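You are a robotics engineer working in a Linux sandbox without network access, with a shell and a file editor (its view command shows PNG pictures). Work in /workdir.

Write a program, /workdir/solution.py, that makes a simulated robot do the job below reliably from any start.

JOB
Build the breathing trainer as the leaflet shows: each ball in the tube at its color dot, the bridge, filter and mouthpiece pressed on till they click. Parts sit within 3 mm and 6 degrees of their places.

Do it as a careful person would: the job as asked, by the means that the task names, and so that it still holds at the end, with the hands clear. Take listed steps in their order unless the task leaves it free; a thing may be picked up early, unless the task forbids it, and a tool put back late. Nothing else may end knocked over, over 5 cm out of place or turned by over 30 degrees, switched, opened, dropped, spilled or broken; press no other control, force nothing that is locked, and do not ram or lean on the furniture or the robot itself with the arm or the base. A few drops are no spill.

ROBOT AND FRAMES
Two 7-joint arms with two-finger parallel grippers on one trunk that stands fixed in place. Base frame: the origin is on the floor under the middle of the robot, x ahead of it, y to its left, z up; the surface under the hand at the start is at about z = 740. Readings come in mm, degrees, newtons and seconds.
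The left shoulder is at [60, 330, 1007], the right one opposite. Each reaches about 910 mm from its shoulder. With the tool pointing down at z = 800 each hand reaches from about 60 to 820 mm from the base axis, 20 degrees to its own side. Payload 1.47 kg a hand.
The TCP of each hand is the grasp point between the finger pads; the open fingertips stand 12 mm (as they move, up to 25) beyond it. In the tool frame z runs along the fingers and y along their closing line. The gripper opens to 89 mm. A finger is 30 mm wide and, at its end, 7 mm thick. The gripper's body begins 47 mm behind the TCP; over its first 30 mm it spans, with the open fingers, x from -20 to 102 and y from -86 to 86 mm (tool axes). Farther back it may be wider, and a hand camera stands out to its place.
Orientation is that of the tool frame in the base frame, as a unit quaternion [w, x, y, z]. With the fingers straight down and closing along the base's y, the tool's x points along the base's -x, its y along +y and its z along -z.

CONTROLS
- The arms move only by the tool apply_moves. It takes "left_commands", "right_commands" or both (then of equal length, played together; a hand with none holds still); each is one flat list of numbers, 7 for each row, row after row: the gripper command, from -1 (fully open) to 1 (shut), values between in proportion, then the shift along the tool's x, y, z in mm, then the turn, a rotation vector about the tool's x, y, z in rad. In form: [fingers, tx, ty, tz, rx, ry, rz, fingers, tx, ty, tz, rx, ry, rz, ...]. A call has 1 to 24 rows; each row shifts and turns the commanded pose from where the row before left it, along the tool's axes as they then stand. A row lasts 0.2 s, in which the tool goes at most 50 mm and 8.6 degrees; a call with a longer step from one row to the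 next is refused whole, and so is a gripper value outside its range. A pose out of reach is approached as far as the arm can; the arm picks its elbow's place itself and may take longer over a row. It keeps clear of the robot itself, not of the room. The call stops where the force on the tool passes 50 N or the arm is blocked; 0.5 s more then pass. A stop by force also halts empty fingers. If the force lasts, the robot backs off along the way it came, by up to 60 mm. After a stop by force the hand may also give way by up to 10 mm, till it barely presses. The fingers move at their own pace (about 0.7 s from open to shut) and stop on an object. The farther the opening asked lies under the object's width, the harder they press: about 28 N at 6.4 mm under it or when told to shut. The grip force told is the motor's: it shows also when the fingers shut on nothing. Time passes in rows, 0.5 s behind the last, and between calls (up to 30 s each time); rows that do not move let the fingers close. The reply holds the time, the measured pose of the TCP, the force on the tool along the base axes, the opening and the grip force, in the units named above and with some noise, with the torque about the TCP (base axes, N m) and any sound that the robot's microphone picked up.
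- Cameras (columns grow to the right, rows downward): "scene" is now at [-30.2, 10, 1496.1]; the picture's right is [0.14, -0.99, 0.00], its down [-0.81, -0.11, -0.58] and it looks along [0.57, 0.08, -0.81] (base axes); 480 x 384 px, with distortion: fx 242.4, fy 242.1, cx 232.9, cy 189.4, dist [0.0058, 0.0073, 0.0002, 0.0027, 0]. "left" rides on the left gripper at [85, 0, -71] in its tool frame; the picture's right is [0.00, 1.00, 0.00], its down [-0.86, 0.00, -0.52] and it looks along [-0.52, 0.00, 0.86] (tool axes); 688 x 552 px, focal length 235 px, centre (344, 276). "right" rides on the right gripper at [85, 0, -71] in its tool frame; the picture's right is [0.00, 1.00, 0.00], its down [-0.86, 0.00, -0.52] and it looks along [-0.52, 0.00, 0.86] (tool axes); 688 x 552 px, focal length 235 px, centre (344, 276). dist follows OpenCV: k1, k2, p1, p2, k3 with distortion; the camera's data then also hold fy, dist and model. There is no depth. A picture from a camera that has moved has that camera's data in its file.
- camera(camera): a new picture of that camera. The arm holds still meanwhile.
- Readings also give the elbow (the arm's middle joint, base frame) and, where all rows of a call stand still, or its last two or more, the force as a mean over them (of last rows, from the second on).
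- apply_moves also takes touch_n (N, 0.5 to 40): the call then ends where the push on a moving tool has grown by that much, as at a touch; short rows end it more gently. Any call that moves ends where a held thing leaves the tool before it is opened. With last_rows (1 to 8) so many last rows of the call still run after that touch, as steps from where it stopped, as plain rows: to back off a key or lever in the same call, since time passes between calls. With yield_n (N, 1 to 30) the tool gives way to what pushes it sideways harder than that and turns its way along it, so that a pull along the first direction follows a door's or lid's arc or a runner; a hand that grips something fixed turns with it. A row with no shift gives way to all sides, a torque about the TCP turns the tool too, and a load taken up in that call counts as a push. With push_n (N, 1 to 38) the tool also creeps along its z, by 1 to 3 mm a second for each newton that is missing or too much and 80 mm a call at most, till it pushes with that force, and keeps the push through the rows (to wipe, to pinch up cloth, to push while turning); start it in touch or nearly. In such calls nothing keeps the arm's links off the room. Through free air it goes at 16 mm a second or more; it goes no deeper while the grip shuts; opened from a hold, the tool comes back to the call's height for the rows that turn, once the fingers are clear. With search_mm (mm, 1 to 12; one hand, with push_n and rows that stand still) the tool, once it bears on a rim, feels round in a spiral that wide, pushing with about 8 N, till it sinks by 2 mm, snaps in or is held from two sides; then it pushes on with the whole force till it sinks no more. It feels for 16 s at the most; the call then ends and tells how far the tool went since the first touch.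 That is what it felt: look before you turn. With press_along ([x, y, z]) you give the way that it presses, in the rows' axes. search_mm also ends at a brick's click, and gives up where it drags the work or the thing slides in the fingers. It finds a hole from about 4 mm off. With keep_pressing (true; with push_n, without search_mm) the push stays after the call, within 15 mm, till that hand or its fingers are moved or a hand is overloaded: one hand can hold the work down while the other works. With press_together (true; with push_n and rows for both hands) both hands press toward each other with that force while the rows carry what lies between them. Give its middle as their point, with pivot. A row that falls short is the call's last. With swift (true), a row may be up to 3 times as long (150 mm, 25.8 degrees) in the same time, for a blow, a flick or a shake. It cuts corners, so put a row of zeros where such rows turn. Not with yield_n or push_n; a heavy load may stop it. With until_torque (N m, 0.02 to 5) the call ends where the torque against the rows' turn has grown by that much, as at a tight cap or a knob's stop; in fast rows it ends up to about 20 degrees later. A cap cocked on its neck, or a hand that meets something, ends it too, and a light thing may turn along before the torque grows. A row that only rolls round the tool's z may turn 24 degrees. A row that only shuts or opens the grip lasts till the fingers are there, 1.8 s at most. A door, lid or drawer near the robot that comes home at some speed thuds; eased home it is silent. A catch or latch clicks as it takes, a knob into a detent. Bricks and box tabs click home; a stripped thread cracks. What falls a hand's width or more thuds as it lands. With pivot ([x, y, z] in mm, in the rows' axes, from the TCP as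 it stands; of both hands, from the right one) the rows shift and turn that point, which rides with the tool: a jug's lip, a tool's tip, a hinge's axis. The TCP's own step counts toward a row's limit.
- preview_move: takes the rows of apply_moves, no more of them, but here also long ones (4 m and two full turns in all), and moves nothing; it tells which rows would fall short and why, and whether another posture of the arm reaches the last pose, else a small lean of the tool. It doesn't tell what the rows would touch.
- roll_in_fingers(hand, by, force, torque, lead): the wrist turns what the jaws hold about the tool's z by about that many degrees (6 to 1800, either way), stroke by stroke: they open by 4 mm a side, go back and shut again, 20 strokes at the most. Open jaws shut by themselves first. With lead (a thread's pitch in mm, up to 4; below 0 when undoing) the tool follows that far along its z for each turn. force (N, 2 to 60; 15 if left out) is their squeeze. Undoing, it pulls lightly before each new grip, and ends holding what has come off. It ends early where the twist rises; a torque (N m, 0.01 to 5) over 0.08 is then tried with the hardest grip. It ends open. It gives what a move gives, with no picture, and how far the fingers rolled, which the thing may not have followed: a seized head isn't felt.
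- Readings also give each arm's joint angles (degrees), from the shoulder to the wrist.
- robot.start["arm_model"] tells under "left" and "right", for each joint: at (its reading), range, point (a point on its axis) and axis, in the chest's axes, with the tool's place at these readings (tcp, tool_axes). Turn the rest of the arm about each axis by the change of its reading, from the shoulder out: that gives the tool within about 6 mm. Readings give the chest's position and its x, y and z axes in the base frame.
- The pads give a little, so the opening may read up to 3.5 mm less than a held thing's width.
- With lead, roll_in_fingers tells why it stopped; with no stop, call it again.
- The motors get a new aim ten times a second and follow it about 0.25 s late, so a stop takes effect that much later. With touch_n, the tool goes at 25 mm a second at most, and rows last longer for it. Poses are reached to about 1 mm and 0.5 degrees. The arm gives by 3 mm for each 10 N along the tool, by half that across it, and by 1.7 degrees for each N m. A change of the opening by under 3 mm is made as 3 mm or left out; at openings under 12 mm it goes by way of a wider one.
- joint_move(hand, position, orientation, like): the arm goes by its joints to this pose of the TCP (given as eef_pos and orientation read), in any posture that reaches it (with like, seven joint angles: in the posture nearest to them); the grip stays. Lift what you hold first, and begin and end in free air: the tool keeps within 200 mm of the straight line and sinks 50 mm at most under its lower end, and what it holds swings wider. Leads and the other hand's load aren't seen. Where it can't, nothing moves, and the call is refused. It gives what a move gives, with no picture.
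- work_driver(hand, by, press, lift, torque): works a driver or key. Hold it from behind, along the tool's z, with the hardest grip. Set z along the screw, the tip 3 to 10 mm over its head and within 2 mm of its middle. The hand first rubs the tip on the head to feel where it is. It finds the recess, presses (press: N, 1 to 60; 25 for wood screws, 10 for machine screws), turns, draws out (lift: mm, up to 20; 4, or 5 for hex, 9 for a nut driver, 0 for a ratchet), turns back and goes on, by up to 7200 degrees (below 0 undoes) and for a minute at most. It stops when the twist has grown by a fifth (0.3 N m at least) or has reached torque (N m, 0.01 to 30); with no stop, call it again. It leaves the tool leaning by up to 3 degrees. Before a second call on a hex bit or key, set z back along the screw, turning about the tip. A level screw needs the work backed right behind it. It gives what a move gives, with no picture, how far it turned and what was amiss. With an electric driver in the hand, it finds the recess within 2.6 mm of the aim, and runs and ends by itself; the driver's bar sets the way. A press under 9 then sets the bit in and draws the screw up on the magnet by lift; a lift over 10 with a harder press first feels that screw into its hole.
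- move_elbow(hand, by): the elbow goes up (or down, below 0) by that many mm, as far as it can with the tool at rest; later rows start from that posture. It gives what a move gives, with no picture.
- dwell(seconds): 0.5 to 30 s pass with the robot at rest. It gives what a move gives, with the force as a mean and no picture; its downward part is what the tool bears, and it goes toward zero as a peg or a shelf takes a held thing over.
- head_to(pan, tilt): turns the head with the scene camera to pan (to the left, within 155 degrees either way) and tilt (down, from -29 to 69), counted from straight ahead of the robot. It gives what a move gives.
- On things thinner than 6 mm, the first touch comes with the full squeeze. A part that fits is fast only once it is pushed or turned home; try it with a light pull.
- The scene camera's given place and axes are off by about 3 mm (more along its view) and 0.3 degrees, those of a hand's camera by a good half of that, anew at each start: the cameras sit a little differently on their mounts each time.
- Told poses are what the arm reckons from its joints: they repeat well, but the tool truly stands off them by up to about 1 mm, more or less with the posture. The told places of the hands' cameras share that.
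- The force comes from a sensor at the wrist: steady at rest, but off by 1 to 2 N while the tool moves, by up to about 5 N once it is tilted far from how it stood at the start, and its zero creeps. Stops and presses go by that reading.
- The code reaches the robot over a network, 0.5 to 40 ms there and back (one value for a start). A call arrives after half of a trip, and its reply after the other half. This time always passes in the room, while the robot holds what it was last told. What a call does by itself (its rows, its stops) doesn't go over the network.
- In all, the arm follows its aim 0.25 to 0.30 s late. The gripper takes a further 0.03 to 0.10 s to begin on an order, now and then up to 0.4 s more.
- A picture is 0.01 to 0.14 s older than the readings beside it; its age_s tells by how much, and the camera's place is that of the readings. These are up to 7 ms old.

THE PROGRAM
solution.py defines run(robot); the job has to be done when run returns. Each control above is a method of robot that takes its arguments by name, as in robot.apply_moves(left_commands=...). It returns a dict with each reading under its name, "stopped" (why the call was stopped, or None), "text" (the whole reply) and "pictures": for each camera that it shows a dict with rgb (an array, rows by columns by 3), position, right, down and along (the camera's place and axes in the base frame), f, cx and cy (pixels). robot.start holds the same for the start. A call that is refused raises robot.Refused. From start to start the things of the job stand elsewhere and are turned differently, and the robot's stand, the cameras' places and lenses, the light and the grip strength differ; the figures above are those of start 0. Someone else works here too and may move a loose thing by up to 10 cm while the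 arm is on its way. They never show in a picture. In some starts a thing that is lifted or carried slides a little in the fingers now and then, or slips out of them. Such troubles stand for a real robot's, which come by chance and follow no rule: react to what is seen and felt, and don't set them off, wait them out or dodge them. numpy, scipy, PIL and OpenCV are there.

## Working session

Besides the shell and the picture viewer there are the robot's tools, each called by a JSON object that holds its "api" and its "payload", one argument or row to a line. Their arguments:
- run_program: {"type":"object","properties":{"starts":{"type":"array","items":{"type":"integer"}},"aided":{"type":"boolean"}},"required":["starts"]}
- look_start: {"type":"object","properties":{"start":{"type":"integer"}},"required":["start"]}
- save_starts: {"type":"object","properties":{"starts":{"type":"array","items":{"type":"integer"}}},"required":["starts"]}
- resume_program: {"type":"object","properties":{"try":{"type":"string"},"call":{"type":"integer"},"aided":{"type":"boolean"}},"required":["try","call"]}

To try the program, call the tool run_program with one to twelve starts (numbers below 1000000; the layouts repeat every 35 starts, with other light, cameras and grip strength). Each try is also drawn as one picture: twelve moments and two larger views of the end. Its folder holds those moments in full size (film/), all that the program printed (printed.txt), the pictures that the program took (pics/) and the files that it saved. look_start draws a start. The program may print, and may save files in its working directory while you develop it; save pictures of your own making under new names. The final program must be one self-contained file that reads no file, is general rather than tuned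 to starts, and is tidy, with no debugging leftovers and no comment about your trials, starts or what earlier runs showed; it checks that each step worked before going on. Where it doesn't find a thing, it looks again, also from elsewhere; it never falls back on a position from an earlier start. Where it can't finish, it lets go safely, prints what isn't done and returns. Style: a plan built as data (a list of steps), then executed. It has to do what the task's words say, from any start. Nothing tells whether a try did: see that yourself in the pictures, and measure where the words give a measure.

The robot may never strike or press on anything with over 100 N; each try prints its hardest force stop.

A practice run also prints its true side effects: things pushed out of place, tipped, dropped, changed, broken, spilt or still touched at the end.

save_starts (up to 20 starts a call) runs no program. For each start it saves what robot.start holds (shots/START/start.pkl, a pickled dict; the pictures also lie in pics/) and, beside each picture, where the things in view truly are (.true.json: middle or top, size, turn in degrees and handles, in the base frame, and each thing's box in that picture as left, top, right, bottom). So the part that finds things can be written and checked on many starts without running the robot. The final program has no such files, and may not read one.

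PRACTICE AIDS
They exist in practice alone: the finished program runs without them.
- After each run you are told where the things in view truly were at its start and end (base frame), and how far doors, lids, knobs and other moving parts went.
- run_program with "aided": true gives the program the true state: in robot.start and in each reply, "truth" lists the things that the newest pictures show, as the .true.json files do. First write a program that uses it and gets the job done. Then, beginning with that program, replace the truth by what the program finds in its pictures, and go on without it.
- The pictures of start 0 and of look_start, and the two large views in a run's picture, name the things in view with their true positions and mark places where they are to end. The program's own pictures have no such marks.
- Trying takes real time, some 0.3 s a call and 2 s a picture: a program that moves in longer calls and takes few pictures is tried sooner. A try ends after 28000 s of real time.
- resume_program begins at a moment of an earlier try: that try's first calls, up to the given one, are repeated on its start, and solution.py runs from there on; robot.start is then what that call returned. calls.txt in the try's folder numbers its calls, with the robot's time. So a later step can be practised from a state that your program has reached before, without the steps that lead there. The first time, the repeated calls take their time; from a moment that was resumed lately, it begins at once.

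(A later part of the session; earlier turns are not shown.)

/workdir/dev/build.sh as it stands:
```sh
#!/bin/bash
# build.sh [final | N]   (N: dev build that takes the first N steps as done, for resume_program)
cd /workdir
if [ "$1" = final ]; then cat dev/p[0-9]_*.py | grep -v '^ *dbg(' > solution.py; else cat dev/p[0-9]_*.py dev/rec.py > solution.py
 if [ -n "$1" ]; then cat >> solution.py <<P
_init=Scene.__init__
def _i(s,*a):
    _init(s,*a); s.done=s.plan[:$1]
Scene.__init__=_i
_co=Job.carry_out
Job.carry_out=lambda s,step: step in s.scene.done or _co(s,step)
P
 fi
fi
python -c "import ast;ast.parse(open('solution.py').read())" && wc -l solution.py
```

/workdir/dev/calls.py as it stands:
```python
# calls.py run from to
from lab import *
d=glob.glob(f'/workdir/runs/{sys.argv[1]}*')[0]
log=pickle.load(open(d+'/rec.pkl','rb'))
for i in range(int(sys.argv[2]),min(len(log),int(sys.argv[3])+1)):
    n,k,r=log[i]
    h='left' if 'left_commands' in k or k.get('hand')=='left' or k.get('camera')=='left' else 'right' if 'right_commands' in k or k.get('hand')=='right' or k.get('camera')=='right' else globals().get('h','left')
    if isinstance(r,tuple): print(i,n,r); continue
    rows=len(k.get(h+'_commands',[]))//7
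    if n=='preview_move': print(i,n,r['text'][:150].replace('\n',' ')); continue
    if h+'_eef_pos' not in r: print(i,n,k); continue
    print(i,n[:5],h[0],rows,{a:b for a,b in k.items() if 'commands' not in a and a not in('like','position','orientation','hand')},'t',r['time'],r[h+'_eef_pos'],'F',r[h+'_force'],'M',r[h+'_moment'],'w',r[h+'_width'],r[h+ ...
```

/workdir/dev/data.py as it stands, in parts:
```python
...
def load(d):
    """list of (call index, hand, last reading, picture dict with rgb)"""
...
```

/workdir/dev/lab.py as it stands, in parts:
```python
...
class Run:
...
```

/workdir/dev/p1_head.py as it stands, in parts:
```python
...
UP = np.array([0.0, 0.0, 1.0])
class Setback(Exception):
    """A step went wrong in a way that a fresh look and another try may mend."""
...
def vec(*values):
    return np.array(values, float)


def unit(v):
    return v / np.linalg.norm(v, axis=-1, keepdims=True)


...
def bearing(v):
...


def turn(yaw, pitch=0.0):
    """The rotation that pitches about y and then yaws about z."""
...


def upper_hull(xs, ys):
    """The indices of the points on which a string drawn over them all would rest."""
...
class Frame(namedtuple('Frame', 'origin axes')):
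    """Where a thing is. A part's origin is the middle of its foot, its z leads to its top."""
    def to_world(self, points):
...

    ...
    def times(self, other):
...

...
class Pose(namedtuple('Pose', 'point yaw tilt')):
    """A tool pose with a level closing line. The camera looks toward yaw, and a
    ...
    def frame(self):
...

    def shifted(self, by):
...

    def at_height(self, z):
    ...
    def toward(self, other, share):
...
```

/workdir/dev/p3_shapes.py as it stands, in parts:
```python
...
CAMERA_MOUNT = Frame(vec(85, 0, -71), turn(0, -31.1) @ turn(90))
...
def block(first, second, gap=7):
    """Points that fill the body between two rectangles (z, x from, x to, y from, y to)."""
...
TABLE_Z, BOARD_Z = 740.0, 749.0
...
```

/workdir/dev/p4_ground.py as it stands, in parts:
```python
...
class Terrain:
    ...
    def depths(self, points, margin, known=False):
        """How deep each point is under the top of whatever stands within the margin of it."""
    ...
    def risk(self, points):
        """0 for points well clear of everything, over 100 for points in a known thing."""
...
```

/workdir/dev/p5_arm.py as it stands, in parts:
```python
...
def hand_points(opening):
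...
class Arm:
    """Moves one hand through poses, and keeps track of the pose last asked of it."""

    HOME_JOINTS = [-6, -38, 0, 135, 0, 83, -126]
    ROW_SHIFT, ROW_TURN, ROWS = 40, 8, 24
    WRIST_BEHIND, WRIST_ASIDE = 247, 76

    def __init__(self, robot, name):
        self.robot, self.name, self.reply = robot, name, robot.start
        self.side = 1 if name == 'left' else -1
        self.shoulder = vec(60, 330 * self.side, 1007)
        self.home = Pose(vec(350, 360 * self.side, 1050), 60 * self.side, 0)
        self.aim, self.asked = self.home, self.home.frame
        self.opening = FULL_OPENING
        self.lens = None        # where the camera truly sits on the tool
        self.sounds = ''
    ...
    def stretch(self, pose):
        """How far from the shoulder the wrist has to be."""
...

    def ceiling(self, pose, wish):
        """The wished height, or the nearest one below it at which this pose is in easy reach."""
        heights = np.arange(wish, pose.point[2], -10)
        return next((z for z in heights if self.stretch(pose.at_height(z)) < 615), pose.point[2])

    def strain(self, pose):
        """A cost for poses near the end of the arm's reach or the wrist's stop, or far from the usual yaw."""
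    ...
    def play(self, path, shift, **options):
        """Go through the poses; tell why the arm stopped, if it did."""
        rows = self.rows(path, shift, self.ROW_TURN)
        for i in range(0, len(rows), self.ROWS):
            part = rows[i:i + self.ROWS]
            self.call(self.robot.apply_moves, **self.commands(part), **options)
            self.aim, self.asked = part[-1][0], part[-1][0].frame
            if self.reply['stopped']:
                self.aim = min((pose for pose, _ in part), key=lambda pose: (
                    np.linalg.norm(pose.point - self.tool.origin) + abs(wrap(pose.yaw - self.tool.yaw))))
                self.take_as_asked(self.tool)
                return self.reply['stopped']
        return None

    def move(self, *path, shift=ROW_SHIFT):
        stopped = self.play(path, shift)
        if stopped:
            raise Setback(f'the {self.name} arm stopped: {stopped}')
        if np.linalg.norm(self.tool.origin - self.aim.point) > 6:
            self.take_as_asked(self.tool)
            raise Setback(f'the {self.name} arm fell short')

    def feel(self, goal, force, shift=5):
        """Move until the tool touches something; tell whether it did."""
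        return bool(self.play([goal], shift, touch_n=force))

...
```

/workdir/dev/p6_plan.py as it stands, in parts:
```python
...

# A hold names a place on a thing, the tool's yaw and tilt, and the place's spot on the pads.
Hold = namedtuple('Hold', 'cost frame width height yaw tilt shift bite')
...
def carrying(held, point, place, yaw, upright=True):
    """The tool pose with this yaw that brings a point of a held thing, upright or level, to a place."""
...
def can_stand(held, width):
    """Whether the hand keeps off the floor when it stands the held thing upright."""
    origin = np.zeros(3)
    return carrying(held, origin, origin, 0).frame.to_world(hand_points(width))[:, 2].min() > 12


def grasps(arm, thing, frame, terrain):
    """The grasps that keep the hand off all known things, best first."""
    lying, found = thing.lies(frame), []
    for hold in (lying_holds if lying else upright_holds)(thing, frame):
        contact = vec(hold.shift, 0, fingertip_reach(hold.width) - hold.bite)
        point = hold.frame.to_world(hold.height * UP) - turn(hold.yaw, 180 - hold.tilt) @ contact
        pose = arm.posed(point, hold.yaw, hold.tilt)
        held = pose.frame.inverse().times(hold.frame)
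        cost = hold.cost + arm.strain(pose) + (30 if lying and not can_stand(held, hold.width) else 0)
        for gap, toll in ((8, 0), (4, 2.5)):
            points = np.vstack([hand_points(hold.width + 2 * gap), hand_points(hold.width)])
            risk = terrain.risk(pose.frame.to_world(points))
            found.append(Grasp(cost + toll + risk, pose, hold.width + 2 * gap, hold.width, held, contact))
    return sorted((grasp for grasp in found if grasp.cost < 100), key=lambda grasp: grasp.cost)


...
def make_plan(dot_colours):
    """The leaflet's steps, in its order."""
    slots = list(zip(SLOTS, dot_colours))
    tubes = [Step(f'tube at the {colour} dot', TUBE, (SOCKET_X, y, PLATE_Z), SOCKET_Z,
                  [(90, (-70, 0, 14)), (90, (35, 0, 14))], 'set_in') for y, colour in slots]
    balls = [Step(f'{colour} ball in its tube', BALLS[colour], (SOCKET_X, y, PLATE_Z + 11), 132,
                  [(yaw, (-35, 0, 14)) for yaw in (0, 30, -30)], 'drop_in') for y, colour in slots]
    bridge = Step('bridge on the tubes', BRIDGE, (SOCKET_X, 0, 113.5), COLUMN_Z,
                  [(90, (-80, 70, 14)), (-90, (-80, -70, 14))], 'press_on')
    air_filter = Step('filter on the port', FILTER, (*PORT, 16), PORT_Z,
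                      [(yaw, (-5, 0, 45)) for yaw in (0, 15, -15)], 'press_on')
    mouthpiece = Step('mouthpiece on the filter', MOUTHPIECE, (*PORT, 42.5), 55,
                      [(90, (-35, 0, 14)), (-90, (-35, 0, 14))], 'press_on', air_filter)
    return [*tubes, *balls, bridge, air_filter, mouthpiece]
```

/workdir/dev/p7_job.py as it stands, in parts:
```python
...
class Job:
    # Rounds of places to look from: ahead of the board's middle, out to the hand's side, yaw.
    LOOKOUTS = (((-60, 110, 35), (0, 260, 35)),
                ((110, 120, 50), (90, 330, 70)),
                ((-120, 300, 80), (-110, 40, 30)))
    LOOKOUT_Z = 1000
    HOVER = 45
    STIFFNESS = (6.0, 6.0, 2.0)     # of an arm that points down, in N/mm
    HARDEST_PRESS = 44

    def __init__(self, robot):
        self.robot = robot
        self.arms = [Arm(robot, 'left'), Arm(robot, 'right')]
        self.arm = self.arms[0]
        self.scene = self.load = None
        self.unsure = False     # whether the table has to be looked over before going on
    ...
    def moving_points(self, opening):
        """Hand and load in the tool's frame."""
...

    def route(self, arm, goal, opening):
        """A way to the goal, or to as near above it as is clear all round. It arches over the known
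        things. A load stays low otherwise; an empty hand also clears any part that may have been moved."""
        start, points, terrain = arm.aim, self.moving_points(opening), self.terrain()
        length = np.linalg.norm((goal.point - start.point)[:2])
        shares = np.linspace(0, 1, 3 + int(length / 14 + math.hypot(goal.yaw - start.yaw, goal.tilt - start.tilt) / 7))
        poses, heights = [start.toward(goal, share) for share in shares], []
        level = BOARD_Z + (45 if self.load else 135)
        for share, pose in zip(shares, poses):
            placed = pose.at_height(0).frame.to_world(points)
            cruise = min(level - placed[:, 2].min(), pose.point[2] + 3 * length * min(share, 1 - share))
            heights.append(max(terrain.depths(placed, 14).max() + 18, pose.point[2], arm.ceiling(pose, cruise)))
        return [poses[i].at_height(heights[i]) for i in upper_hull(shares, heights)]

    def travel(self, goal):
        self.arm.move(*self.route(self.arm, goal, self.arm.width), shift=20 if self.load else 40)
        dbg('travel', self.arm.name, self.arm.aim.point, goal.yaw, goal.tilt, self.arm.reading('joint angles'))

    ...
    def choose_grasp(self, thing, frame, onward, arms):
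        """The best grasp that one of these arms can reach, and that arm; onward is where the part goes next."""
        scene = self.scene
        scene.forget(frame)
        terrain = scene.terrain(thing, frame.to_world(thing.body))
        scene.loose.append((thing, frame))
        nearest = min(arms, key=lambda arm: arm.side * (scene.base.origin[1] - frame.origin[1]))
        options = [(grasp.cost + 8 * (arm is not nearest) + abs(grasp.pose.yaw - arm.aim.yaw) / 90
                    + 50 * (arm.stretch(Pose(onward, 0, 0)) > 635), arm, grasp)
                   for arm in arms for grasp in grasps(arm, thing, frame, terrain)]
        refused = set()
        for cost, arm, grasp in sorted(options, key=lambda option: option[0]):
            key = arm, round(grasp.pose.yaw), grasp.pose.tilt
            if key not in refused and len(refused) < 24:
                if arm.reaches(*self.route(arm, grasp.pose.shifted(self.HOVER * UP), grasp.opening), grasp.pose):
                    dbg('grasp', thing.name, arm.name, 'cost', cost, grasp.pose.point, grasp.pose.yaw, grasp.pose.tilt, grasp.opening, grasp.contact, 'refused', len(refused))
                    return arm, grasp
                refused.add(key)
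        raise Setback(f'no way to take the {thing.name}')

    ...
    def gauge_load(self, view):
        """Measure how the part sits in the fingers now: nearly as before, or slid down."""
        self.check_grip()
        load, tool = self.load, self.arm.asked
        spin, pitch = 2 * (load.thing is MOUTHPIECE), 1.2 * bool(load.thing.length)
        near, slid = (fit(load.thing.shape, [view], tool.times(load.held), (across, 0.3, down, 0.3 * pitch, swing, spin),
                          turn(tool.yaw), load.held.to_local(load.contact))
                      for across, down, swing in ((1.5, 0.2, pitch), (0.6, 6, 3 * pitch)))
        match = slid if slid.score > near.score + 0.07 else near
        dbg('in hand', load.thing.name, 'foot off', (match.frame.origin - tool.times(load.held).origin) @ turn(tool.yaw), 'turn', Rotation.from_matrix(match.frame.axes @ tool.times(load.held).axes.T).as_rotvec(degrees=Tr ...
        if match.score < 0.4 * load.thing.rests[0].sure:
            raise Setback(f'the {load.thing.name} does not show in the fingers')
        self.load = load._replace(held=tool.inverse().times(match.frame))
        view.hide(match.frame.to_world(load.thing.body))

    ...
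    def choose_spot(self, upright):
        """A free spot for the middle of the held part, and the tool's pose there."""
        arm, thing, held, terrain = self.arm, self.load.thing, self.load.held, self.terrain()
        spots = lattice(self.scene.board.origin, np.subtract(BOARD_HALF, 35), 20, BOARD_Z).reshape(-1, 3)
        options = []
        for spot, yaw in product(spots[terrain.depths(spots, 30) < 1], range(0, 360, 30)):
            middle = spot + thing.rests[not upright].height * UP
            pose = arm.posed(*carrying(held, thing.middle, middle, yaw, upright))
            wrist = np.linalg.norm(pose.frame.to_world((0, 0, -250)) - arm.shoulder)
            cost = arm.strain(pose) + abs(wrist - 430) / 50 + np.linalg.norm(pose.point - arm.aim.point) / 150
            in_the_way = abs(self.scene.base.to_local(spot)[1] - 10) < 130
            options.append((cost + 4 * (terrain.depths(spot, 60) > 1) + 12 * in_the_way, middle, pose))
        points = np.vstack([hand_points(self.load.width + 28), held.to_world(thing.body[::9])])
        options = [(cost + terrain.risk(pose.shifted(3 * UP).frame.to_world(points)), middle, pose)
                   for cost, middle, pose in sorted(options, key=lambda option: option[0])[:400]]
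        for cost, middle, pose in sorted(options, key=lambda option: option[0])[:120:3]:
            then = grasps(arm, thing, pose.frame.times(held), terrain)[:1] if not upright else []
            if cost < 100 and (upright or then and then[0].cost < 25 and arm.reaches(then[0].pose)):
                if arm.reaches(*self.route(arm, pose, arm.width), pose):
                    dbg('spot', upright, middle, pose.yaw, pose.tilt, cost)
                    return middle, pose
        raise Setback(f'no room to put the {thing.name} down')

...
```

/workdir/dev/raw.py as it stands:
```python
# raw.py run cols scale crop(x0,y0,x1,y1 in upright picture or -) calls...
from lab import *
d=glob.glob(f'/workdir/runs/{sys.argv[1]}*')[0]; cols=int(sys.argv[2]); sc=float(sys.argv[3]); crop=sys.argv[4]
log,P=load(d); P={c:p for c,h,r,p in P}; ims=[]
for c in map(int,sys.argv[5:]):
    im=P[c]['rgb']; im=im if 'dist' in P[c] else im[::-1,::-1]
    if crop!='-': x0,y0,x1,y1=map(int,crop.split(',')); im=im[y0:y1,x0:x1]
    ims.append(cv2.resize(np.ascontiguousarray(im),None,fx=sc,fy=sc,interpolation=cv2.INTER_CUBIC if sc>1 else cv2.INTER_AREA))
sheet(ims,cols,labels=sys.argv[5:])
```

View /tmp/m.png

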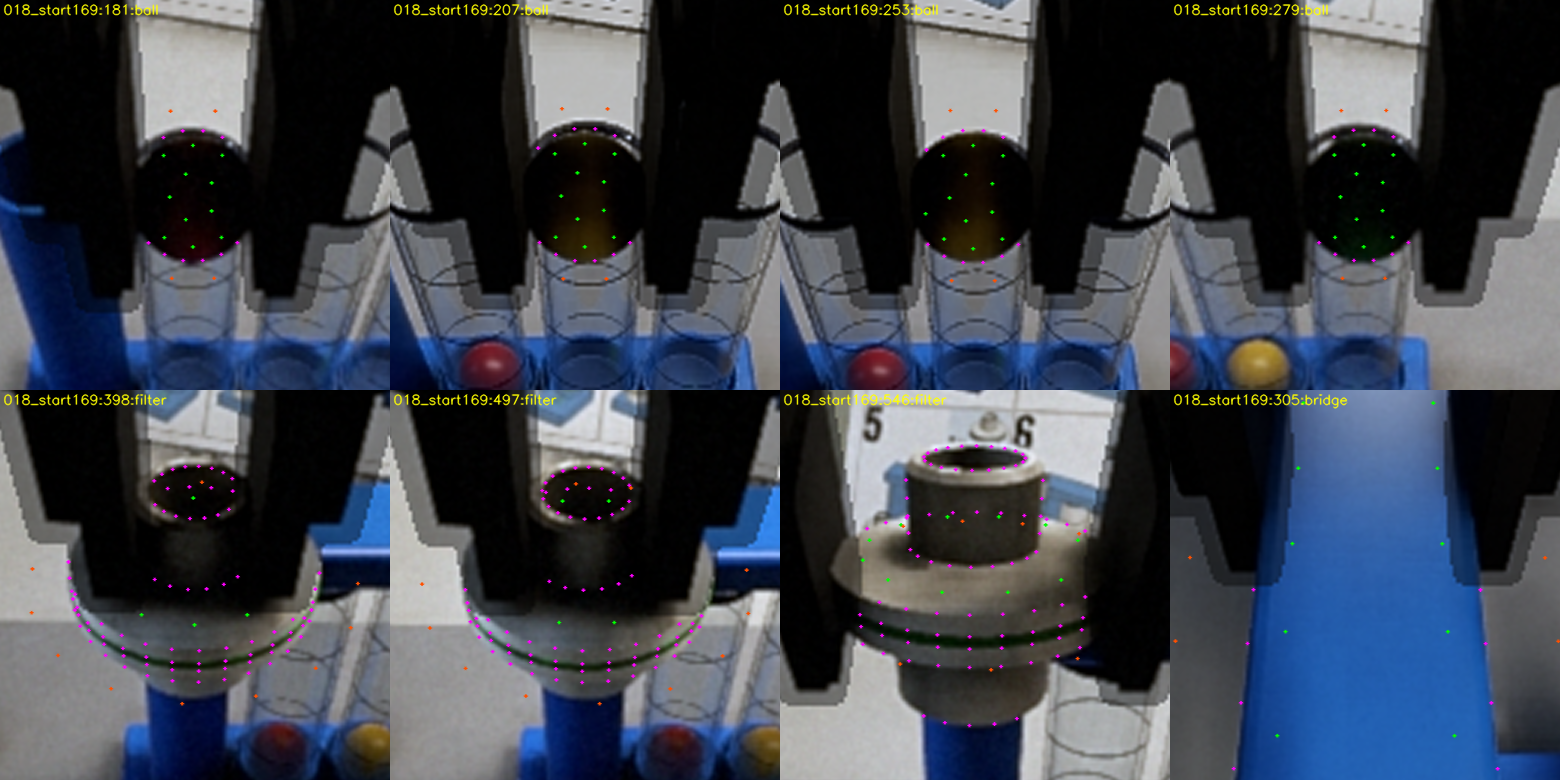

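```bash
cd /workdir && dev/py dev/calls.py 018_start169 346 354 | cut -c1-260; dev/py - <<'E'
from lab import *
R=Run('018_start169')
for c in (348,349,350,449,542,543,544):
    n,k,r=R.log[c]; print(c,r['text'][:400].replace('\n',' | ')); print(r['right_joint angles'], r['right_orientation'])
E
grep -E "^\[(34[0-9]|35[0-9]|54[0-9])\]" runs/018_start169/dbg.txt | grep travel | cut -c1-200
```

```text
346 apply r 10 {'touch_n': 5} t 446.7 [606.4, -124.8, 779.8] F [0.2, 0.3, 0.1] M [-0.05, 0.01, 0.01] w 62.0 0.1  
347 apply r 1 {} t 448.2 [606.5, -124.9, 779.9] F [0.4, 0.2, 0.1] M [-0.03, 0.02, 0.01] w 45.6 27.8  
348 apply r 2 {} t 449.2 [606.2, -125.0, 797.9] F [0.3, 0.1, -0.2] M [-0.02, 0.04, 0.01] w 45.6 27.9  
349 apply r 24 {} t 453.7 [592.7, -50.1, 931.9] F [-0.1, -0.1, -0.5] M [-0.01, 0.0, -0.03] w 45.6 27.6  
350 apply r 14 {} t 454.4 [592.1, -49.9, 930.7] F [-0.2, -0.1, -0.7] M [0.0, -0.02, -0.01] w 45.6 27.7  
351 apply r 3 {} t 455.4 [590.1, -51.1, 938.5] F [0.1, -0.1, -0.7] M [-0.01, 0.04, -0.03] w 45.6 28.0  
352 preview_move every row is in reach
353 apply r 15 {} t 459.5 [484.6, -201.1, 782.7] F [-0.2, 0.1, -0.5] M [-0.04, -0.05, -0.01] w 45.6 27.9  
354 preview_move every row is in reach
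348 time: 449.2 | left_eef_pos: [349.7, 360.2, 1050.2] | left_orientation: [-0.002, -0.501, 0.866, 0.001] | left_force: [0.4, -0.2, 0.1] | left_moment: [0.04, 0.04, -0.01] | left_width: 88.3 | left_gripper_force: 0.0 | left_joint angles: [-7.0, -37.0, 0.8, 135.7, 0.4, 81.4, -126.4] | left_elbow: [-73.0, 313.0, 1272.9] | right_eef_pos: [606.2, -125.0, 797.9] | right_orientation: [-0.116, 0.778, -0.599, -0.149] | right_force
[-3.6, 36.1, 20.5, 100.5, 13.7, 46.5, 78.9] [-0.116, 0.778, -0.599, -0.149]
349 time: 453.7 | left_eef_pos: [349.6, 360.3, 1050.1] | left_orientation: [-0.002, -0.501, 0.866, 0.001] | left_force: [0.3, -0.2, 0.1] | left_moment: [0.03, 0.04, 0.0] | left_width: 88.3 | left_gripper_force: 0.0 | left_joint angles: [-7.0, -37.0, 0.7, 135.7, 0.4, 81.4, -126.4] | left_elbow: [-73.0, 313.0, 1272.9] | right_eef_pos: [592.7, -50.1, 931.9] | right_orientation: [0.039, 0.961, 0.2, -0.185] | right_force: [-0.1
[22.6, 63.6, 21.0, 24.0, -15.6, 115.4, 8.2] [0.039, 0.961, 0.2, -0.185]
350 time: 454.4 | left_eef_pos: [349.8, 360.2, 1050.1] | left_orientation: [-0.002, -0.501, 0.866, 0.001] | left_force: [0.4, -0.3, 0.1] | left_moment: [0.04, 0.05, 0.0] | left_width: 88.3 | left_gripper_force: 0.0 | left_joint angles: [-7.0, -37.0, 0.8, 135.7, 0.4, 81.4, -126.4] | left_elbow: [-73.0, 313.0, 1272.9] | right_eef_pos: [592.1, -49.9, 930.7] | right_orientation: [0.041, 0.959, 0.211, -0.185] | right_force: [-0
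[23.8, 61.5, 14.1, 27.5, -10.2, 113.4, 5.9] [0.041, 0.959, 0.211, -0.185]
449 time: 590.7 | left_eef_pos: [349.6, 360.2, 1050.1] | left_orientation: [0.001, -0.499, 0.866, -0.001] | left_force: [0.1, -0.1, 0.2] | left_moment: [0.03, 0.01, 0.01] | left_width: 88.3 | left_gripper_force: 0.1 | left_joint angles: [-6.8, -37.2, 0.6, 135.9, 0.4, 81.2, -126.5] | left_elbow: [-74.1, 312.8, 1272.2] | right_eef_pos: [594.0, -50.0, 931.1] | right_orientation: [0.048, 0.95, 0.25, -0.18] | right_force: [-0.1
[25.1, 65.3, 15.7, 20.2, -13.9, 116.6, 1.2] [0.048, 0.95, 0.25, -0.18]
542 time: 717.2 | left_eef_pos: [350.5, 359.7, 1050.0] | left_orientation: [0.001, -0.499, 0.866, 0.0] | left_force: [0.3, -0.1, 0.3] | left_moment: [0.02, 0.0, 0.0] | left_width: 88.3 | left_gripper_force: 0.1 | left_joint angles: [-6.1, -37.2, 0.2, 135.9, 0.1, 81.1, -126.1] | left_elbow: [-73.9, 314.8, 1272.1] | right_eef_pos: [585.7, 14.0, 932.1] | right_orientation: [0.168, 0.484, 0.854, -0.095] | right_force: [-0.1, -
[38.6, 36.2, 3.5, 73.6, -24.7, 76.0, -72.1] [0.168, 0.484, 0.854, -0.095]
543 time: 719.4 | left_eef_pos: [350.4, 359.7, 1050.0] | left_orientation: [0.001, -0.499, 0.866, -0.001] | left_force: [0.2, -0.1, 0.2] | left_moment: [0.04, 0.0, 0.0] | left_width: 88.3 | left_gripper_force: 0.0 | left_joint angles: [-6.1, -37.2, 0.2, 135.9, 0.1, 81.1, -126.1] | left_elbow: [-73.9, 314.8, 1272.1] | right_eef_pos: [574.1, 70.1, 917.6] | right_orientation: [0.191, -0.003, 0.982, 0.003] | right_force: [-0.3
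[28.6, 27.2, 15.4, 95.2, -30.4, 45.1, -119.8] [0.191, -0.003, 0.982, 0.003]
544 time: 720.1 | left_eef_pos: [350.4, 359.8, 1050.1] | left_orientation: [0.001, -0.499, 0.866, 0.0] | left_force: [0.2, -0.1, 0.3] | left_moment: [0.04, -0.01, 0.0] | left_width: 88.3 | left_gripper_force: 0.1 | left_joint angles: [-6.1, -37.2, 0.2, 135.9, 0.1, 81.1, -126.1] | left_elbow: [-73.9, 314.8, 1272.1] | right_eef_pos: [573.8, 70.0, 915.6] | right_orientation: [0.192, -0.004, 0.981, 0.002] | right_force: [-0.1,
[28.7, 27.3, 15.3, 95.3, -30.7, 44.9, -119.5] [0.192, -0.004, 0.981, 0.002]
[340] travel right [ 605.77 -123.6   824.81] -255.0 22 [-4.2 33.7 21.2 99.6 13.5 49.9 80.2]
[345] travel right [ 606.57 -125.27  825.  ] -255.0 22 [-4.3 33.5 21.2 99.9 13.5 49.7 80. ]
[355] travel right [ 487.09 -200.18  799.81] -60.0 22.0 [  3.3  13.3  21.  133.3 -43.3  40.4 -61. ]
[543] travel right [574.27  70.   917.36] 0.45 22.0 [  28.6   27.2   15.4   95.2  -30.4   45.1 -119.8]
```

```bash
cd /workdir && grep -vE "travel|push" runs/018_start164/dbg.txt | cut -c1-260 | sed -n 1,60p; grep -n -B6 -A16 "red ball is not" runs/018_start164/dbg.txt | cut -c1-260
```

```text
[3] overview [461.3  -27.93 749.  ] 0.32 [439.26 -27.38 749.  ] 0.52
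[3] leaflet [724.59  68.62 740.  ] -8.72 0.78
[12] lens left [ 0.98 -1.69 -1.04]
[23] lens right [0.64 0.79 2.05]
[23] base [458.12 -29.87 749.  ] -0.01 0.76
[23]   found red ball [ 376.19 -287.94  760.  ] 0.0 0.81
[23]   found yellow ball [321.1  168.86 760.  ] 0.0 0.87
[23]   found green ball [ 367.46 -144.81  760.  ] 0.0 0.78
[23]   found bridge [355.24  -9.67 759.5 ] 0.0 0.67
[23]   found filter [ 454.66 -169.75  768.5 ] 0.0 0.66
[23]   found mouthpiece [ 607.65 -197.31  757.91] 95.51 0.55
[23]   found tube [469.52 190.22 801.5 ] 0.0 0.34
[23]   found tube [393.66 137.08 801.5 ] 0.0 0.33
[23]   found tube [633.71  59.48 754.27] 90.23 0.37
[23] survey [('red ball', [376.0, -288.0, 760.0], 0), ('yellow ball', [321.0, 169.0, 760.0], 0), ('green ball', [367.0, -145.0, 760.0], 0), ('bridge', [355.0, -10.0, 760.0], 0), ('filter', [455.0, -170.0, 768.0], 0), ('mouthpiece', [608.0, -197.0, 758.0], 96),
[24] grasp mouthpiece right cost 58.44 [ 576.93 -222.08  778.95] -141.12 -25 43 [-1.99  0.   18.74] refused 0
[31] hover mouthpiece [ 610.38 -194.94  755.43] -123.93 92.44 shift 4.38 score 0.04
[31] SETBACK the mouthpiece is not where it was
[52] base [457.94 -29.81 749.  ] 0.07 0.77
[52]   found red ball [ 375.94 -287.92  760.  ] 0.0 0.82
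[52]   found yellow ball [321.1  168.81 760.  ] 0.0 0.88
[52]   found green ball [ 367.37 -144.7   760.  ] 0.0 0.78
[52]   found bridge [355.45  -9.69 759.5 ] 0.0 0.68
[52]   found filter [ 454.63 -169.83  768.5 ] 0.0 0.67
[52]   found tube [469.46 190.06 801.5 ] 0.0 0.34
[52]   found tube [393.59 136.87 801.5 ] 0.0 0.34
[52]   found tube [633.89  59.52 753.84] 90.3 0.37
[52]   found mouthpiece [ 640.12 -241.54  752.21] 92.76 0.55
[52] survey [('red ball', [376.0, -288.0, 760.0], 0), ('yellow ball', [321.0, 169.0, 760.0], 0), ('green ball', [367.0, -145.0, 760.0], 0), ('bridge', [355.0, -10.0, 760.0], 0), ('filter', [455.0, -170.0, 768.0], 0), ('tube', [469.0, 190.0, 802.0], 0), ('tube'
[53] grasp tube left cost 4.05 [628.89  59.71 769.66] -2.15 9 44 [ 0.  0. 16.] refused 0
[60] hover tube [632.51  59.75 754.52] -2.18 90.48 shift 1.55 score 0.33
[61] grasp tube left cost 3.64 [627.52  59.95 770.34] -2.18 9 44 [ 0.  0. 16.] refused 0
[65] closed 27.7 [-0.42 -0.05 -0.04] [1.  0.4 0. ]
[67] spot True [ 518.47 -154.87  801.5 ] 150.0 -80.52 8.23
[71] in hand tube foot off [ 0.17  0.05 -0.39] turn [ 0.14 -0.01  0.  ] score 0.43 0.46 w 27.7
[74] down [ 0.29 -1.08 15.78] [ 4.7  8.4 -2.3]
[76] eased [ 4.7  8.4 -2.1]
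[79] grasp mouthpiece right cost 3.02 [ 638.61 -241.67  769.7 ] -175.12 -45 40 [-7.22  0.   17.13] refused 0
[88] hover mouthpiece [ 641.08 -241.18  749.48] -171.13 95.64 shift 2.92 score 0.44
[89] grasp mouthpiece right cost 6.7 [ 637.86 -241.45  768.09] -175.19 -55 40 [-9.81  0.   17.5 ] refused 0
[93] closed 24.1 [-0.56  0.75 -0.79] [0.1 0.6 0.7]
[95] spot True [ 418.47 -254.87  791.5 ] -90.0 40.64 5.86
[98] in hand mouthpiece foot off [-0.89 -0.21 -0.12] turn [-0.18 -1.61 -1.  ] score 0.52 0.53 w 24.1
[101] down [ 0.36  0.46 -0.6 ] [-0.2  0.2  1. ]
[103] eased [-0.2  0.3  0.8]
[106] grasp tube right cost 0.23 [ 518.47 -154.87  852.76] -75.0 0 44 [ 0.    0.   11.76] refused 0
[110] hover tube [ 519.34 -156.04  801.5 ] -210.0 0.0 shift 1.46 score 0.38
[111] grasp tube right cost 0.07 [ 519.34 -156.04  852.76] -75.0 0 44 [ 0.    0.   11.76] refused 0
[115] closed 27.1 [-0.24 -0.06  0.14] [-0.1 -0.2  0.5]
[116] stance [np.float64(6.469717165638075), np.float64(7.888179388289712)]
[121] in hand tube foot off [0.69 0.61 0.05] turn [ 0.3  -0.45  0.  ] score 0.38 0.39 w 27.1
[121] base [457.57 -30.93 749.  ] -0.22 0.76
[125] in hand tube foot off [-0.03 -0.01 -0.  ] turn [ 0.03 -0.03 -0.  ] score 0.35 0.35 w 27.1
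[125] base [457.85 -30.72 749.  ] -0.11 0.78
[129] thread [0. 0. 0.] short 0.58 off [-0.08 -0.95] F [-0.2  0.3  0.4] 
[131] eased [-0.3 -0.2  0.6]
[137] seated tube at the red dot [-0.24 -0.66  0.  ] 0.0 0.27
[138] grasp tube left cost 0.0 [393.59 136.87 852.76] 60.0 0 44 [ 0.    0.   11.76] refused 0
[145] hover tube [393.39 136.64 801.5 ] 0.0 0.0 shift 0.3 score 0.39
[146] grasp tube left cost 0.0 [393.39 136.64 852.76] 60.0 0 44 [ 0.    0.   11.76] refused 0
114-[198] eased [ 0.4 -0.2  0.2]
115-[204] seated tube at the green dot [ 0.04 -0.5   0.  ] 0.0 0.28
116-[205] grasp red ball right cost 1.42 [ 375.94 -287.92  776.96] -135.0 0 38 [ 0.    0.   16.96] refused 0
117-[206] travel left [ 350.  360. 1050.] 60 0 [  -8.2  -36.6    2.   135.4    1.    81.2 -127. ]
118-[209] travel right [ 375.94 -287.92  821.96] -135.0 0 [-14.4 -14.7  23.5 158.4   9.8  35.8 -44.7]
119-[211] hover red ball [ 366.13 -294.07  760.  ] 0.0 0.0 shift 11.58 score 0.24
120:[211] SETBACK the red ball is not where it was
121-[215] travel right [ 378.47 -139.87 1000.  ] -35.0 0 [   9.7  -21.6   18.5  131.8    7.1   68.8 -120.6]
122-[219] travel right [ 438.47 -289.87 1000.  ] -35.0 0 [   2.4  -18.4    3.4  130.2    1.2   68.  -139.8]
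123-[222] travel right [ 350. -360. 1050.] -60 0 [  -6.6  -36.9    0.3  135.8    0.5   81.3 -126.6]
124-[226] travel left [ 378.47   80.13 1000.  ] 35.0 0 [   9.7  -15.    25.7  125.4    6.9   68.5 -112.8]
125-[230] travel left [ 438.47  230.13 1000.  ] 35.0 0 [   2.8  -16.8   10.7  128.5    3.4   67.8 -133.3]
126-[232] base [457.91 -30.34 749.  ] -0.11 0.75
127-[232]   found yellow ball [321.14 168.6  760.  ] 0.0 0.86
128-[232]   found green ball [ 367.16 -144.64  760.  ] 0.0 0.79
129-[232]   found bridge [355.08  -9.89 759.5 ] 0.0 0.68
130-[232]   found filter [ 454.74 -169.78  768.5 ] 0.0 0.66
131-[232]   found mouthpiece [ 417.89 -253.15  791.5 ] 0.0 0.51
132-[232]   found red ball [ 375.83 -288.17  760.  ] 0.0 0.81
133-[232] survey [('yellow ball', [321.0, 169.0, 760.0], 0), ('green ball', [367.0, -145.0, 760.0], 0), ('bridge', [355.0, -10.0, 760.0], 0), ('filter', [455.0, -170.0, 768.0], 0), ('mouthpiece', [418.0, -253.0, 792.0], 0), ('red ball', [376.0, -288.0, 760.0],
134-[233] grasp red ball right cost 1.08 [ 375.83 -288.17  776.96] -120.0 0 38 [ 0.    0.   16.96] refused 0
135-[234] travel left [ 350.  360. 1050.] 60 0 [  -8.3  -36.9    2.   135.7    1.2   81.3 -126.9]
136-[237] travel right [ 375.83 -288.17  821.96] -120.0 0 [-12.5 -14.5  21.4 158.1   8.7  36.  -58.8]
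```

```bash
cd /workdir && dev/py dev/calls.py 018_start164 65 79 | cut -c1-260; dev/py dev/raw.py 018_start164 2 1 - 31 71 211 239
```

```text
65 apply l 1 {} t 89.3 [627.1, 59.9, 770.3] F [1.0, 0.4, 0.0] M [-0.08, 0.16, -0.02] w 27.7 27.8  
66 apply l 2 {} t 90.3 [626.8, 60.3, 787.8] F [0.9, 0.7, -0.4] M [-0.11, 0.13, -0.02] w 27.7 28.2  
67 preview_move every row is in reach
68 apply l 24 {} t 96.7 [514.3, -128.8, 889.7] F [4.3, 8.5, -1.6] M [-0.59, 0.09, -1.34] w 27.7 27.7  
69 apply l 3 {} t 97.9 [504.6, -145.9, 834.6] F [4.7, 8.4, -2.3] M [-0.46, -0.11, -1.44] w 27.7 27.9  
70 dwell l 0 {'seconds': 0.5} t 98.9 [503.4, -146.9, 834.5] F [4.4, 8.5, -2.3] M [-0.46, -0.14, -1.45] w 27.7 27.5  
71 camera {'camera': 'left'}
72 apply l 1 {} t 100.0 [505.4, -147.3, 834.4] F [4.4, 8.3, -2.3] M [-0.44, -0.15, -1.4] w 27.7 28.0  
73 apply l 3 {'touch_n': 5} t 101.2 [505.5, -147.2, 821.8] F [4.8, 8.3, -2.1] M [-0.44, -0.1, -1.45] w 27.7 27.7  
74 apply l 13 {'touch_n': 3} t 102.8 [505.2, -148.2, 822.8] F [4.7, 8.4, -2.3] M [-0.45, -0.15, -1.47] w 27.7 27.9 stopped in row 6 (left hand): the arm was blocked (forearm on something outside); the commanded pose is now the measured one 
75 dwell l 0 {'seconds': 0.5} t 103.9 [505.2, -148.1, 822.9] F [4.8, 8.4, -2.3] M [-0.45, -0.15, -1.48] w 27.7 27.6  
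76 apply l 2 {} t 104.9 [505.7, -148.2, 822.6] F [4.7, 8.4, -2.1] M [-0.41, -0.1, -1.47] w 27.7 27.9  
77 apply l 1 {} t 105.9 [505.7, -148.2, 822.6] F [4.8, 8.6, -2.0] M [-0.43, -0.12, -1.49] w 55.4 0.0  
78 apply l 3 {} t 107.2 [505.1, -148.7, 852.2] F [4.8, 8.4, -1.8] M [-0.42, -0.1, -1.48] w 55.4 0.1  
79 preview_move every row is in reach
```

View /tmp/m.png

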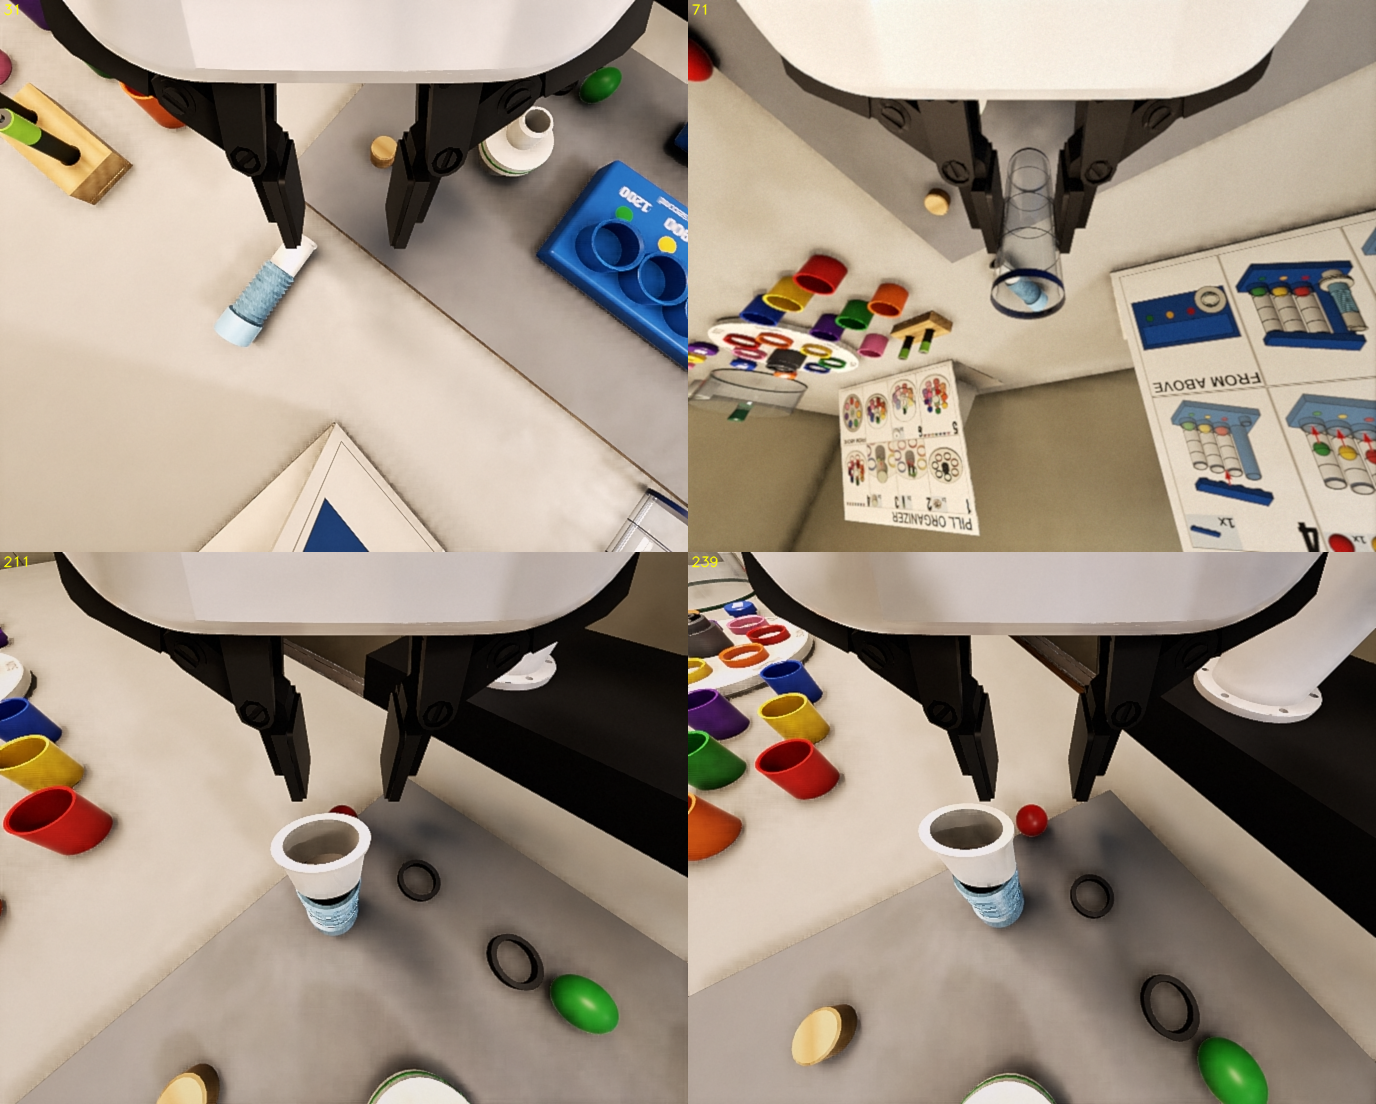

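```bash
cd /workdir && cat > /tmp/w.py <<'E'
from lab import *
import re
stops=Counter()
rows=[]
for d in sorted(glob.glob('/workdir/runs/01[0-8]*')):
    if not os.path.exists(d+'/rec.pkl'): continue
    log=pickle.load(open(d+'/rec.pkl','rb')); M=log[0][2].get('arm_model')
    if not M: continue
    for i,(n,k,r) in enumerate(log):
        if isinstance(r,tuple) or n!='apply_moves': continue
        if r['stopped']: stops[re.sub(r'[-\d.]+','N',r['stopped'])]+=1
        h='left' if 'left_commands' in k else 'right'
        m=M[h]; J=m['joints'] if 'joints' in m else None
        if J is None: print(m); sys.exit()
        q=r[h+'_joint angles']; T=Frame(np.zeros(3),np.eye(3)); pts=[]
        for j,a in zip(J,q):
            Rm=Rotation.from_rotvec(vec(*j['axis'])*(a-j['at']),degrees=True).as_matrix()
            pts.append((T.to_world(j['point'])+r['chest position'],T.axes@vec(*j['axis'])))
            T=T.times(Frame(vec(*j['point'])-Rm@vec(*j['point']),Rm))
        # wrist centre: closest point between axes 5 and 6
        (p,u),(s,v)=pts[4],pts[5]
        t=np.linalg.lstsq(np.stack([u,-v],1),s-p,rcond=None)[0]; W=p+t[0]*u
        tool=Frame(vec(*r[h+'_eef_pos']),Rotation.from_quat(r[h+'_orientation'],scalar_first=True).as_matrix())
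        sh=vec(60,330*(1 if h=='left' else -1),1007)
        inward=unit((sh-tool.to_world((0,0,-247)))*(1,1,0)); z=tool.axes[:,2]
        rot=Rotation.align_vectors([z],[-UP])[0]
        P=tool.to_world((0,0,-247))+76*rot.apply(inward)
        rows.append((d[-12:],i,180-tool.lean,np.linalg.norm(P-W),W[2]-tool.origin[2],P[2]-W[2],q[4],q[5],W[2],r[h+'_elbow'][2]))
print(stops)
A=np.array([x[2:] for x in rows])
for lo,hi in((0,5),(5,30),(30,50),(50,70),(70,90)):
    s=(A[:,0]>=lo)&(A[:,0]<hi)
    if s.any(): print(lo,hi,s.sum(),'err',np.percentile(A[s,1],[50,90,100]),'dz',np.percentile(A[s,3],[0,50,100]),'min wrist z',A[s,6].min(),'min elbow',A[s,7].min())
for x in sorted(rows,key=lambda x:x[8])[:14]: print(x[:2],np.round(x[2:]))
E
dev/py /tmp/w.py
```

```text
{'at': [38.3, -18.15, -14.24, 115.61, -4.43, 81.95, -154.64], 'range': [[-175.0, 175.0], [-116.0, 118.0], [-175.0, 175.0], [-3.0, 181.0], [-175.0, 175.0], [-95.0, 178.0], [-175.0, 175.0]], 'point': [[60.0, 330.0, 0.0], [60.0, 330.0, 0.0], [-11.6, 386.6, 278.4], [34.3, 366.7, 294.3], [353.1, 222.3, 323.4], [353.1, 222.3, 323.4], [421.9, 189.7, 226.5]], 'axis': [[0.0, 0.0, -1.0], [0.6198, 0.7848, 0.0], [0.2445, -0.1931, -0.9502], [0.4173, 0.9056, -0.0766], [-0.895, 0.4241, 0.1384], [0.4282, 0.9037, -0.0001], [-0.0016, 0.0008, 1.0]], 'slides': [False, False, False, False, False, False, False], 'tcp': [422.1, 189.6, 76.7], 'tool_axes': [[-1.0, -0.0001, -0.0016], [-0.0001, 1.0, -0.0008], [0.0016, -0.0008, -1.0]]}
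```

```bash
cd /workdir && sed -i "s/m=M\[h\]; J=.*/m=M[h]; J=[dict(at=a,point=p,axis=x) for a,p,x in zip(m['at'],m['point'],m['axis'])]/" /tmp/w.py && dev/py /tmp/w.py
```

```text
Counter({"stopped in row N (right hand): the force on the tool changed by as much as was asked; the commanded pose now lies on the row's line, as far along as the tool got": 242, "stopped in row N (left hand): the force on the tool changed by as much as was asked; the commanded pose now lies on the row's line, as far along as the tool got": 166, 'stopped in row N (right hand): the held thing left the tool; the commanded pose is now the measured one': 2, 'stopped in row N (left hand): the held thing left the tool; the commanded pose is now the measured one': 1, 'stopped in row N (left hand): the arm was blocked (forearm on something outside); the commanded pose is now the measured one': 1})
0 5 3645 err [ 5.16 14.81 58.36] dz [-1.18  0.19  1.6 ] min wrist z 1014.2330555360238 min elbow 1080.1
5 30 463 err [33.35 56.52 74.3 ] dz [-24.99  -7.37   3.39] min wrist z 1004.9230611121964 min elbow 1083.1
30 50 106 err [ 37.71  61.8  143.84] dz [-95.14 -16.33   6.56] min wrist z 935.6939911365458 min elbow 1126.1
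50 70 19 err [ 44.09 144.59 146.77] dz [-111.89  -31.99  -15.98] min wrist z 945.5464966986424 min elbow 1149.0
70 90 15 err [ 82.97 103.18 103.58] dz [-67.39 -39.81 -27.15] min wrist z 821.4420711532839 min elbow 1005.9
('018_start164', 74) [  81.  102.   -1.  -27.    4.  -85.  821. 1006.]
('018_start164', 76) [  81.  102.   -1.  -27.    5.  -85.  822. 1007.]
('018_start164', 77) [  81.  102.   -1.  -27.    5.  -85.  822. 1007.]
('018_start164', 73) [  81.  103.    1.  -28.    5.  -85.  823. 1007.]
('018_start164', 72) [  81.  103.    1.  -28.    6.  -85.  835. 1018.]
('018_start164', 69) [  80.  103.    3.  -29.    6.  -85.  838. 1020.]
('018_start164', 78) [  81.  104.    1.  -29.    8.  -85.  853. 1028.]
('016_start129', 104) [  81.   83.  110.  -67.   69.   54.  918. 1188.]
('016_start129', 106) [  81.   83.  110.  -67.   69.   54.  918. 1188.]
('018_start164', 68) [  73.   83.   41.  -40.   13.  -65.  930. 1096.]
('016_start129', 102) [  81.   82.  109.  -67.   69.   55.  931. 1198.]
('016_start129', 98) [  81.   80.  108.  -65.   69.   55.  935. 1201.]
('016_start129', 101) [  81.   81.  108.  -66.   69.   55.  935. 1201.]
('018_start169', 35) [  35.   46.  166.   -8.   37.  -11.  936. 1208.]
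```

```bash
cd /workdir && python - <<'E'
import re
def sub(f,a,b,n=1):
    s=open(f).read(); assert s.count(a)>=1,(f,a); open(f,'w').write(s.replace(a,b) if n==0 else s.replace(a,b,n))
A='dev/p5_arm.py'; P='dev/p6_plan.py'; J='dev/p7_job.py'
sub(A,"""    WRIST_BEHIND, WRIST_ASIDE = 247, 76
""","""    WRIST_BEHIND, WRIST_ASIDE = 247, 76
    WRIST = block((-200, 40, 100, -60, 60), (-245, 20, 122, -85, 85), 18)
""")
sub(A,'''    def ceiling(self, pose, wish):''','''    def bulk(self, pose, points):
        """Where these points of the tool are in this pose, and the wrist's housing, which juts toward the shoulder."""
        wrist = self.WRIST @ turn(180 + pose.yaw - bearing(self.shoulder - pose.point)).T
        return pose.frame.to_world(np.vstack([points, wrist]))

    def ceiling(self, pose, wish):''')
sub(A,'''        return bool(self.play([goal], shift, touch_n=force))''','''        stopped = self.play([goal], shift, touch_n=force) or ''
        if 'blocked' in stopped:
            raise Setback(f'the {self.name} arm {stopped}')
        return bool(stopped)''')
sub(A,"raise Setback(f'the {self.name} arm stopped: {stopped}')","raise Setback(f'the {self.name} arm {stopped}')")
sub(P,"""# A hold names""","""HOVER = 45      # how far over its grasp the hand looks at a part

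# A hold names""")
sub(P,'''    """Whether the hand keeps off the floor when it stands the held thing upright."""
    origin = np.zeros(3)
    return carrying(held, origin, origin, 0).frame.to_world(hand_points(width))[:, 2].min() > 12
''','''    """Whether hand and wrist keep off the floor when they stand the held thing upright."""
    pose = carrying(held, np.zeros(3), np.zeros(3), 0)
    return abs(pose.tilt) < 62 and pose.frame.to_world(hand_points(width))[:, 2].min() > 12
''')
sub(P,'''        cost = hold.cost + arm.strain(pose) + (30 if lying and not can_stand(held, hold.width) else 0)
''','''        sight = np.linspace(pose.frame.to_world(CAMERA_MOUNT.origin) + HOVER * UP, frame.to_world(thing.middle), 20)
        cost = (hold.cost + arm.strain(pose) + 6 * (terrain.depths(sight[:-2], 8, True).max() > 0)
                + 30 * (lying and not can_stand(held, hold.width)))
''')
sub(P,"terrain.risk(pose.frame.to_world(points))","terrain.risk(arm.bulk(pose, points))")
sub(P,"""                  [(yaw, (-35, 0, 14)) for yaw in (0, 30, -30)], 'drop_in')""","""                  [(0, (-35, 0, 14))], 'drop_in')""")
sub(J,"    HOVER = 45\n","")
sub(J,"self.HOVER","HOVER",0)
old=open(J).read(); i=old.index("    def route(self"); j=old.index("    def travel(self")
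new='''    def arch(self, arm, poses, opening):
        """Heights for the poses of a way, such that it arches over the known things.
        A load stays low otherwise; an empty hand also clears any part that may have been moved."""
        points, terrain = self.moving_points(opening), self.terrain()
        level, heights = BOARD_Z + (45 if self.load else 135), []
        for pose in poses:
            placed = arm.bulk(pose.at_height(0), points)
            out = min(np.linalg.norm((pose.point - end.point)[:2]) for end in (poses[0], poses[-1]))
            cruise = min(level - placed[:, 2].min(), pose.point[2] + 3 * out)
            heights.append(max(terrain.depths(placed, 14).max() + 18, pose.point[2], arm.ceiling(pose, cruise)))
        return np.array(heights)

    def route(self, arm, goal, opening):
        """A way to the goal, or to as near above it as is clear all round: straight,
        or bent toward the shoulder if the arm would have to stretch too far."""
        start, ways = arm.aim, []
        length = np.linalg.norm((goal.point - start.point)[:2])
        inward = unit((arm.shoulder - (start.point + goal.point) / 2) * (1, 1, 0))
        for bend in (0, 60, 120, 180):
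            half = 1 + int((length + 2 * bend) / 28 + math.hypot(goal.yaw - start.yaw, goal.tilt - start.tilt) / 14)
            shares = np.linspace(0, 1, 2 * half + 1)
            poses = [start.toward(goal, share).shifted(inward * bend * (1 - abs(2 * share - 1))) for share in shares]
            heights = self.arch(arm, poses, opening)
            corners = upper_hull(shares, heights)
            heights = np.interp(shares, shares[corners], heights[corners])
            poses = [pose.at_height(z) for pose, z in zip(poses, heights)]
            stretches = [arm.stretch(pose) for pose in poses]
            ways.append([poses[i] for i in sorted({*corners, half if bend else 0})])
            if max(stretches) < max(625, stretches[0] + 5, stretches[-1] + 5):
                return ways[-1]
        return ways[0]

'''
open(J,'w').write(old[:i]+new+old[j:])
sub(J,'''        if match.score < 0.4 * load.thing.rests[0].sure:
''','''        if load.thing.waists and match.score < 0.4 * load.thing.rests[0].sure:
''')
sub(J,"terrain.risk(pose.shifted(3 * UP).frame.to_world(points))","terrain.risk(arm.bulk(pose.shifted(3 * UP), points))")
E
cat > /tmp/t.py <<'E'
from lab import *
class Rb: start={}
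for name in ('left','right'):
  a=Arm(Rb,name)
  for yaw,tilt in((0,0),(90,0),(150,-80),(-60,40)):
    p=Pose(vec(505,-148,822),yaw,tilt); w=a.bulk(p,np.zeros((1,3)))[1:]
    inward=unit((a.shoulder-p.point)*(1,1,0)); P=p.frame.to_world((0,0,-247))+76*Rotation.align_vectors([p.frame.axes[:,2]],[-UP])[0].apply(inward)
    print(name,yaw,tilt,w.mean(0),P,w[:,2].min(),len(w))
E
dev/py /tmp/t.py
```

```text
left 0 0 [ 456.9   -96.34 1048.3 ] [ 453.21  -92.37 1069.  ] 1022.0 231
left 90 0 [ 456.9   -96.34 1048.3 ] [ 453.21  -92.37 1069.  ] 1022.0 231
left 150 -80 [312.2  -12.79 794.84] [294.55  -0.77 793.33] 725.1357559283982 231
left -60 40 [392.22  15.7  951.14] [382.49  30.12 963.6 ] 903.9210837682283 231
right 0 0 [ 439.67 -174.72 1048.3 ] [ 434.66 -176.77 1069.  ] 1022.0 231
right 90 0 [ 439.67 -174.72 1048.3 ] [ 434.66 -176.77 1069.  ] 1022.0 231
right 150 -80 [277.59 -81.15 818.73] [257.3  -74.37 819.06] 724.7958749569575 231
right -60 40 [368.05 -50.68 989.23] [ 356.47  -41.35 1004.62] 928.3197439569853 231
```

```bash
cd /workdir && dev/build.sh
```

```text
1627 solution.py
```

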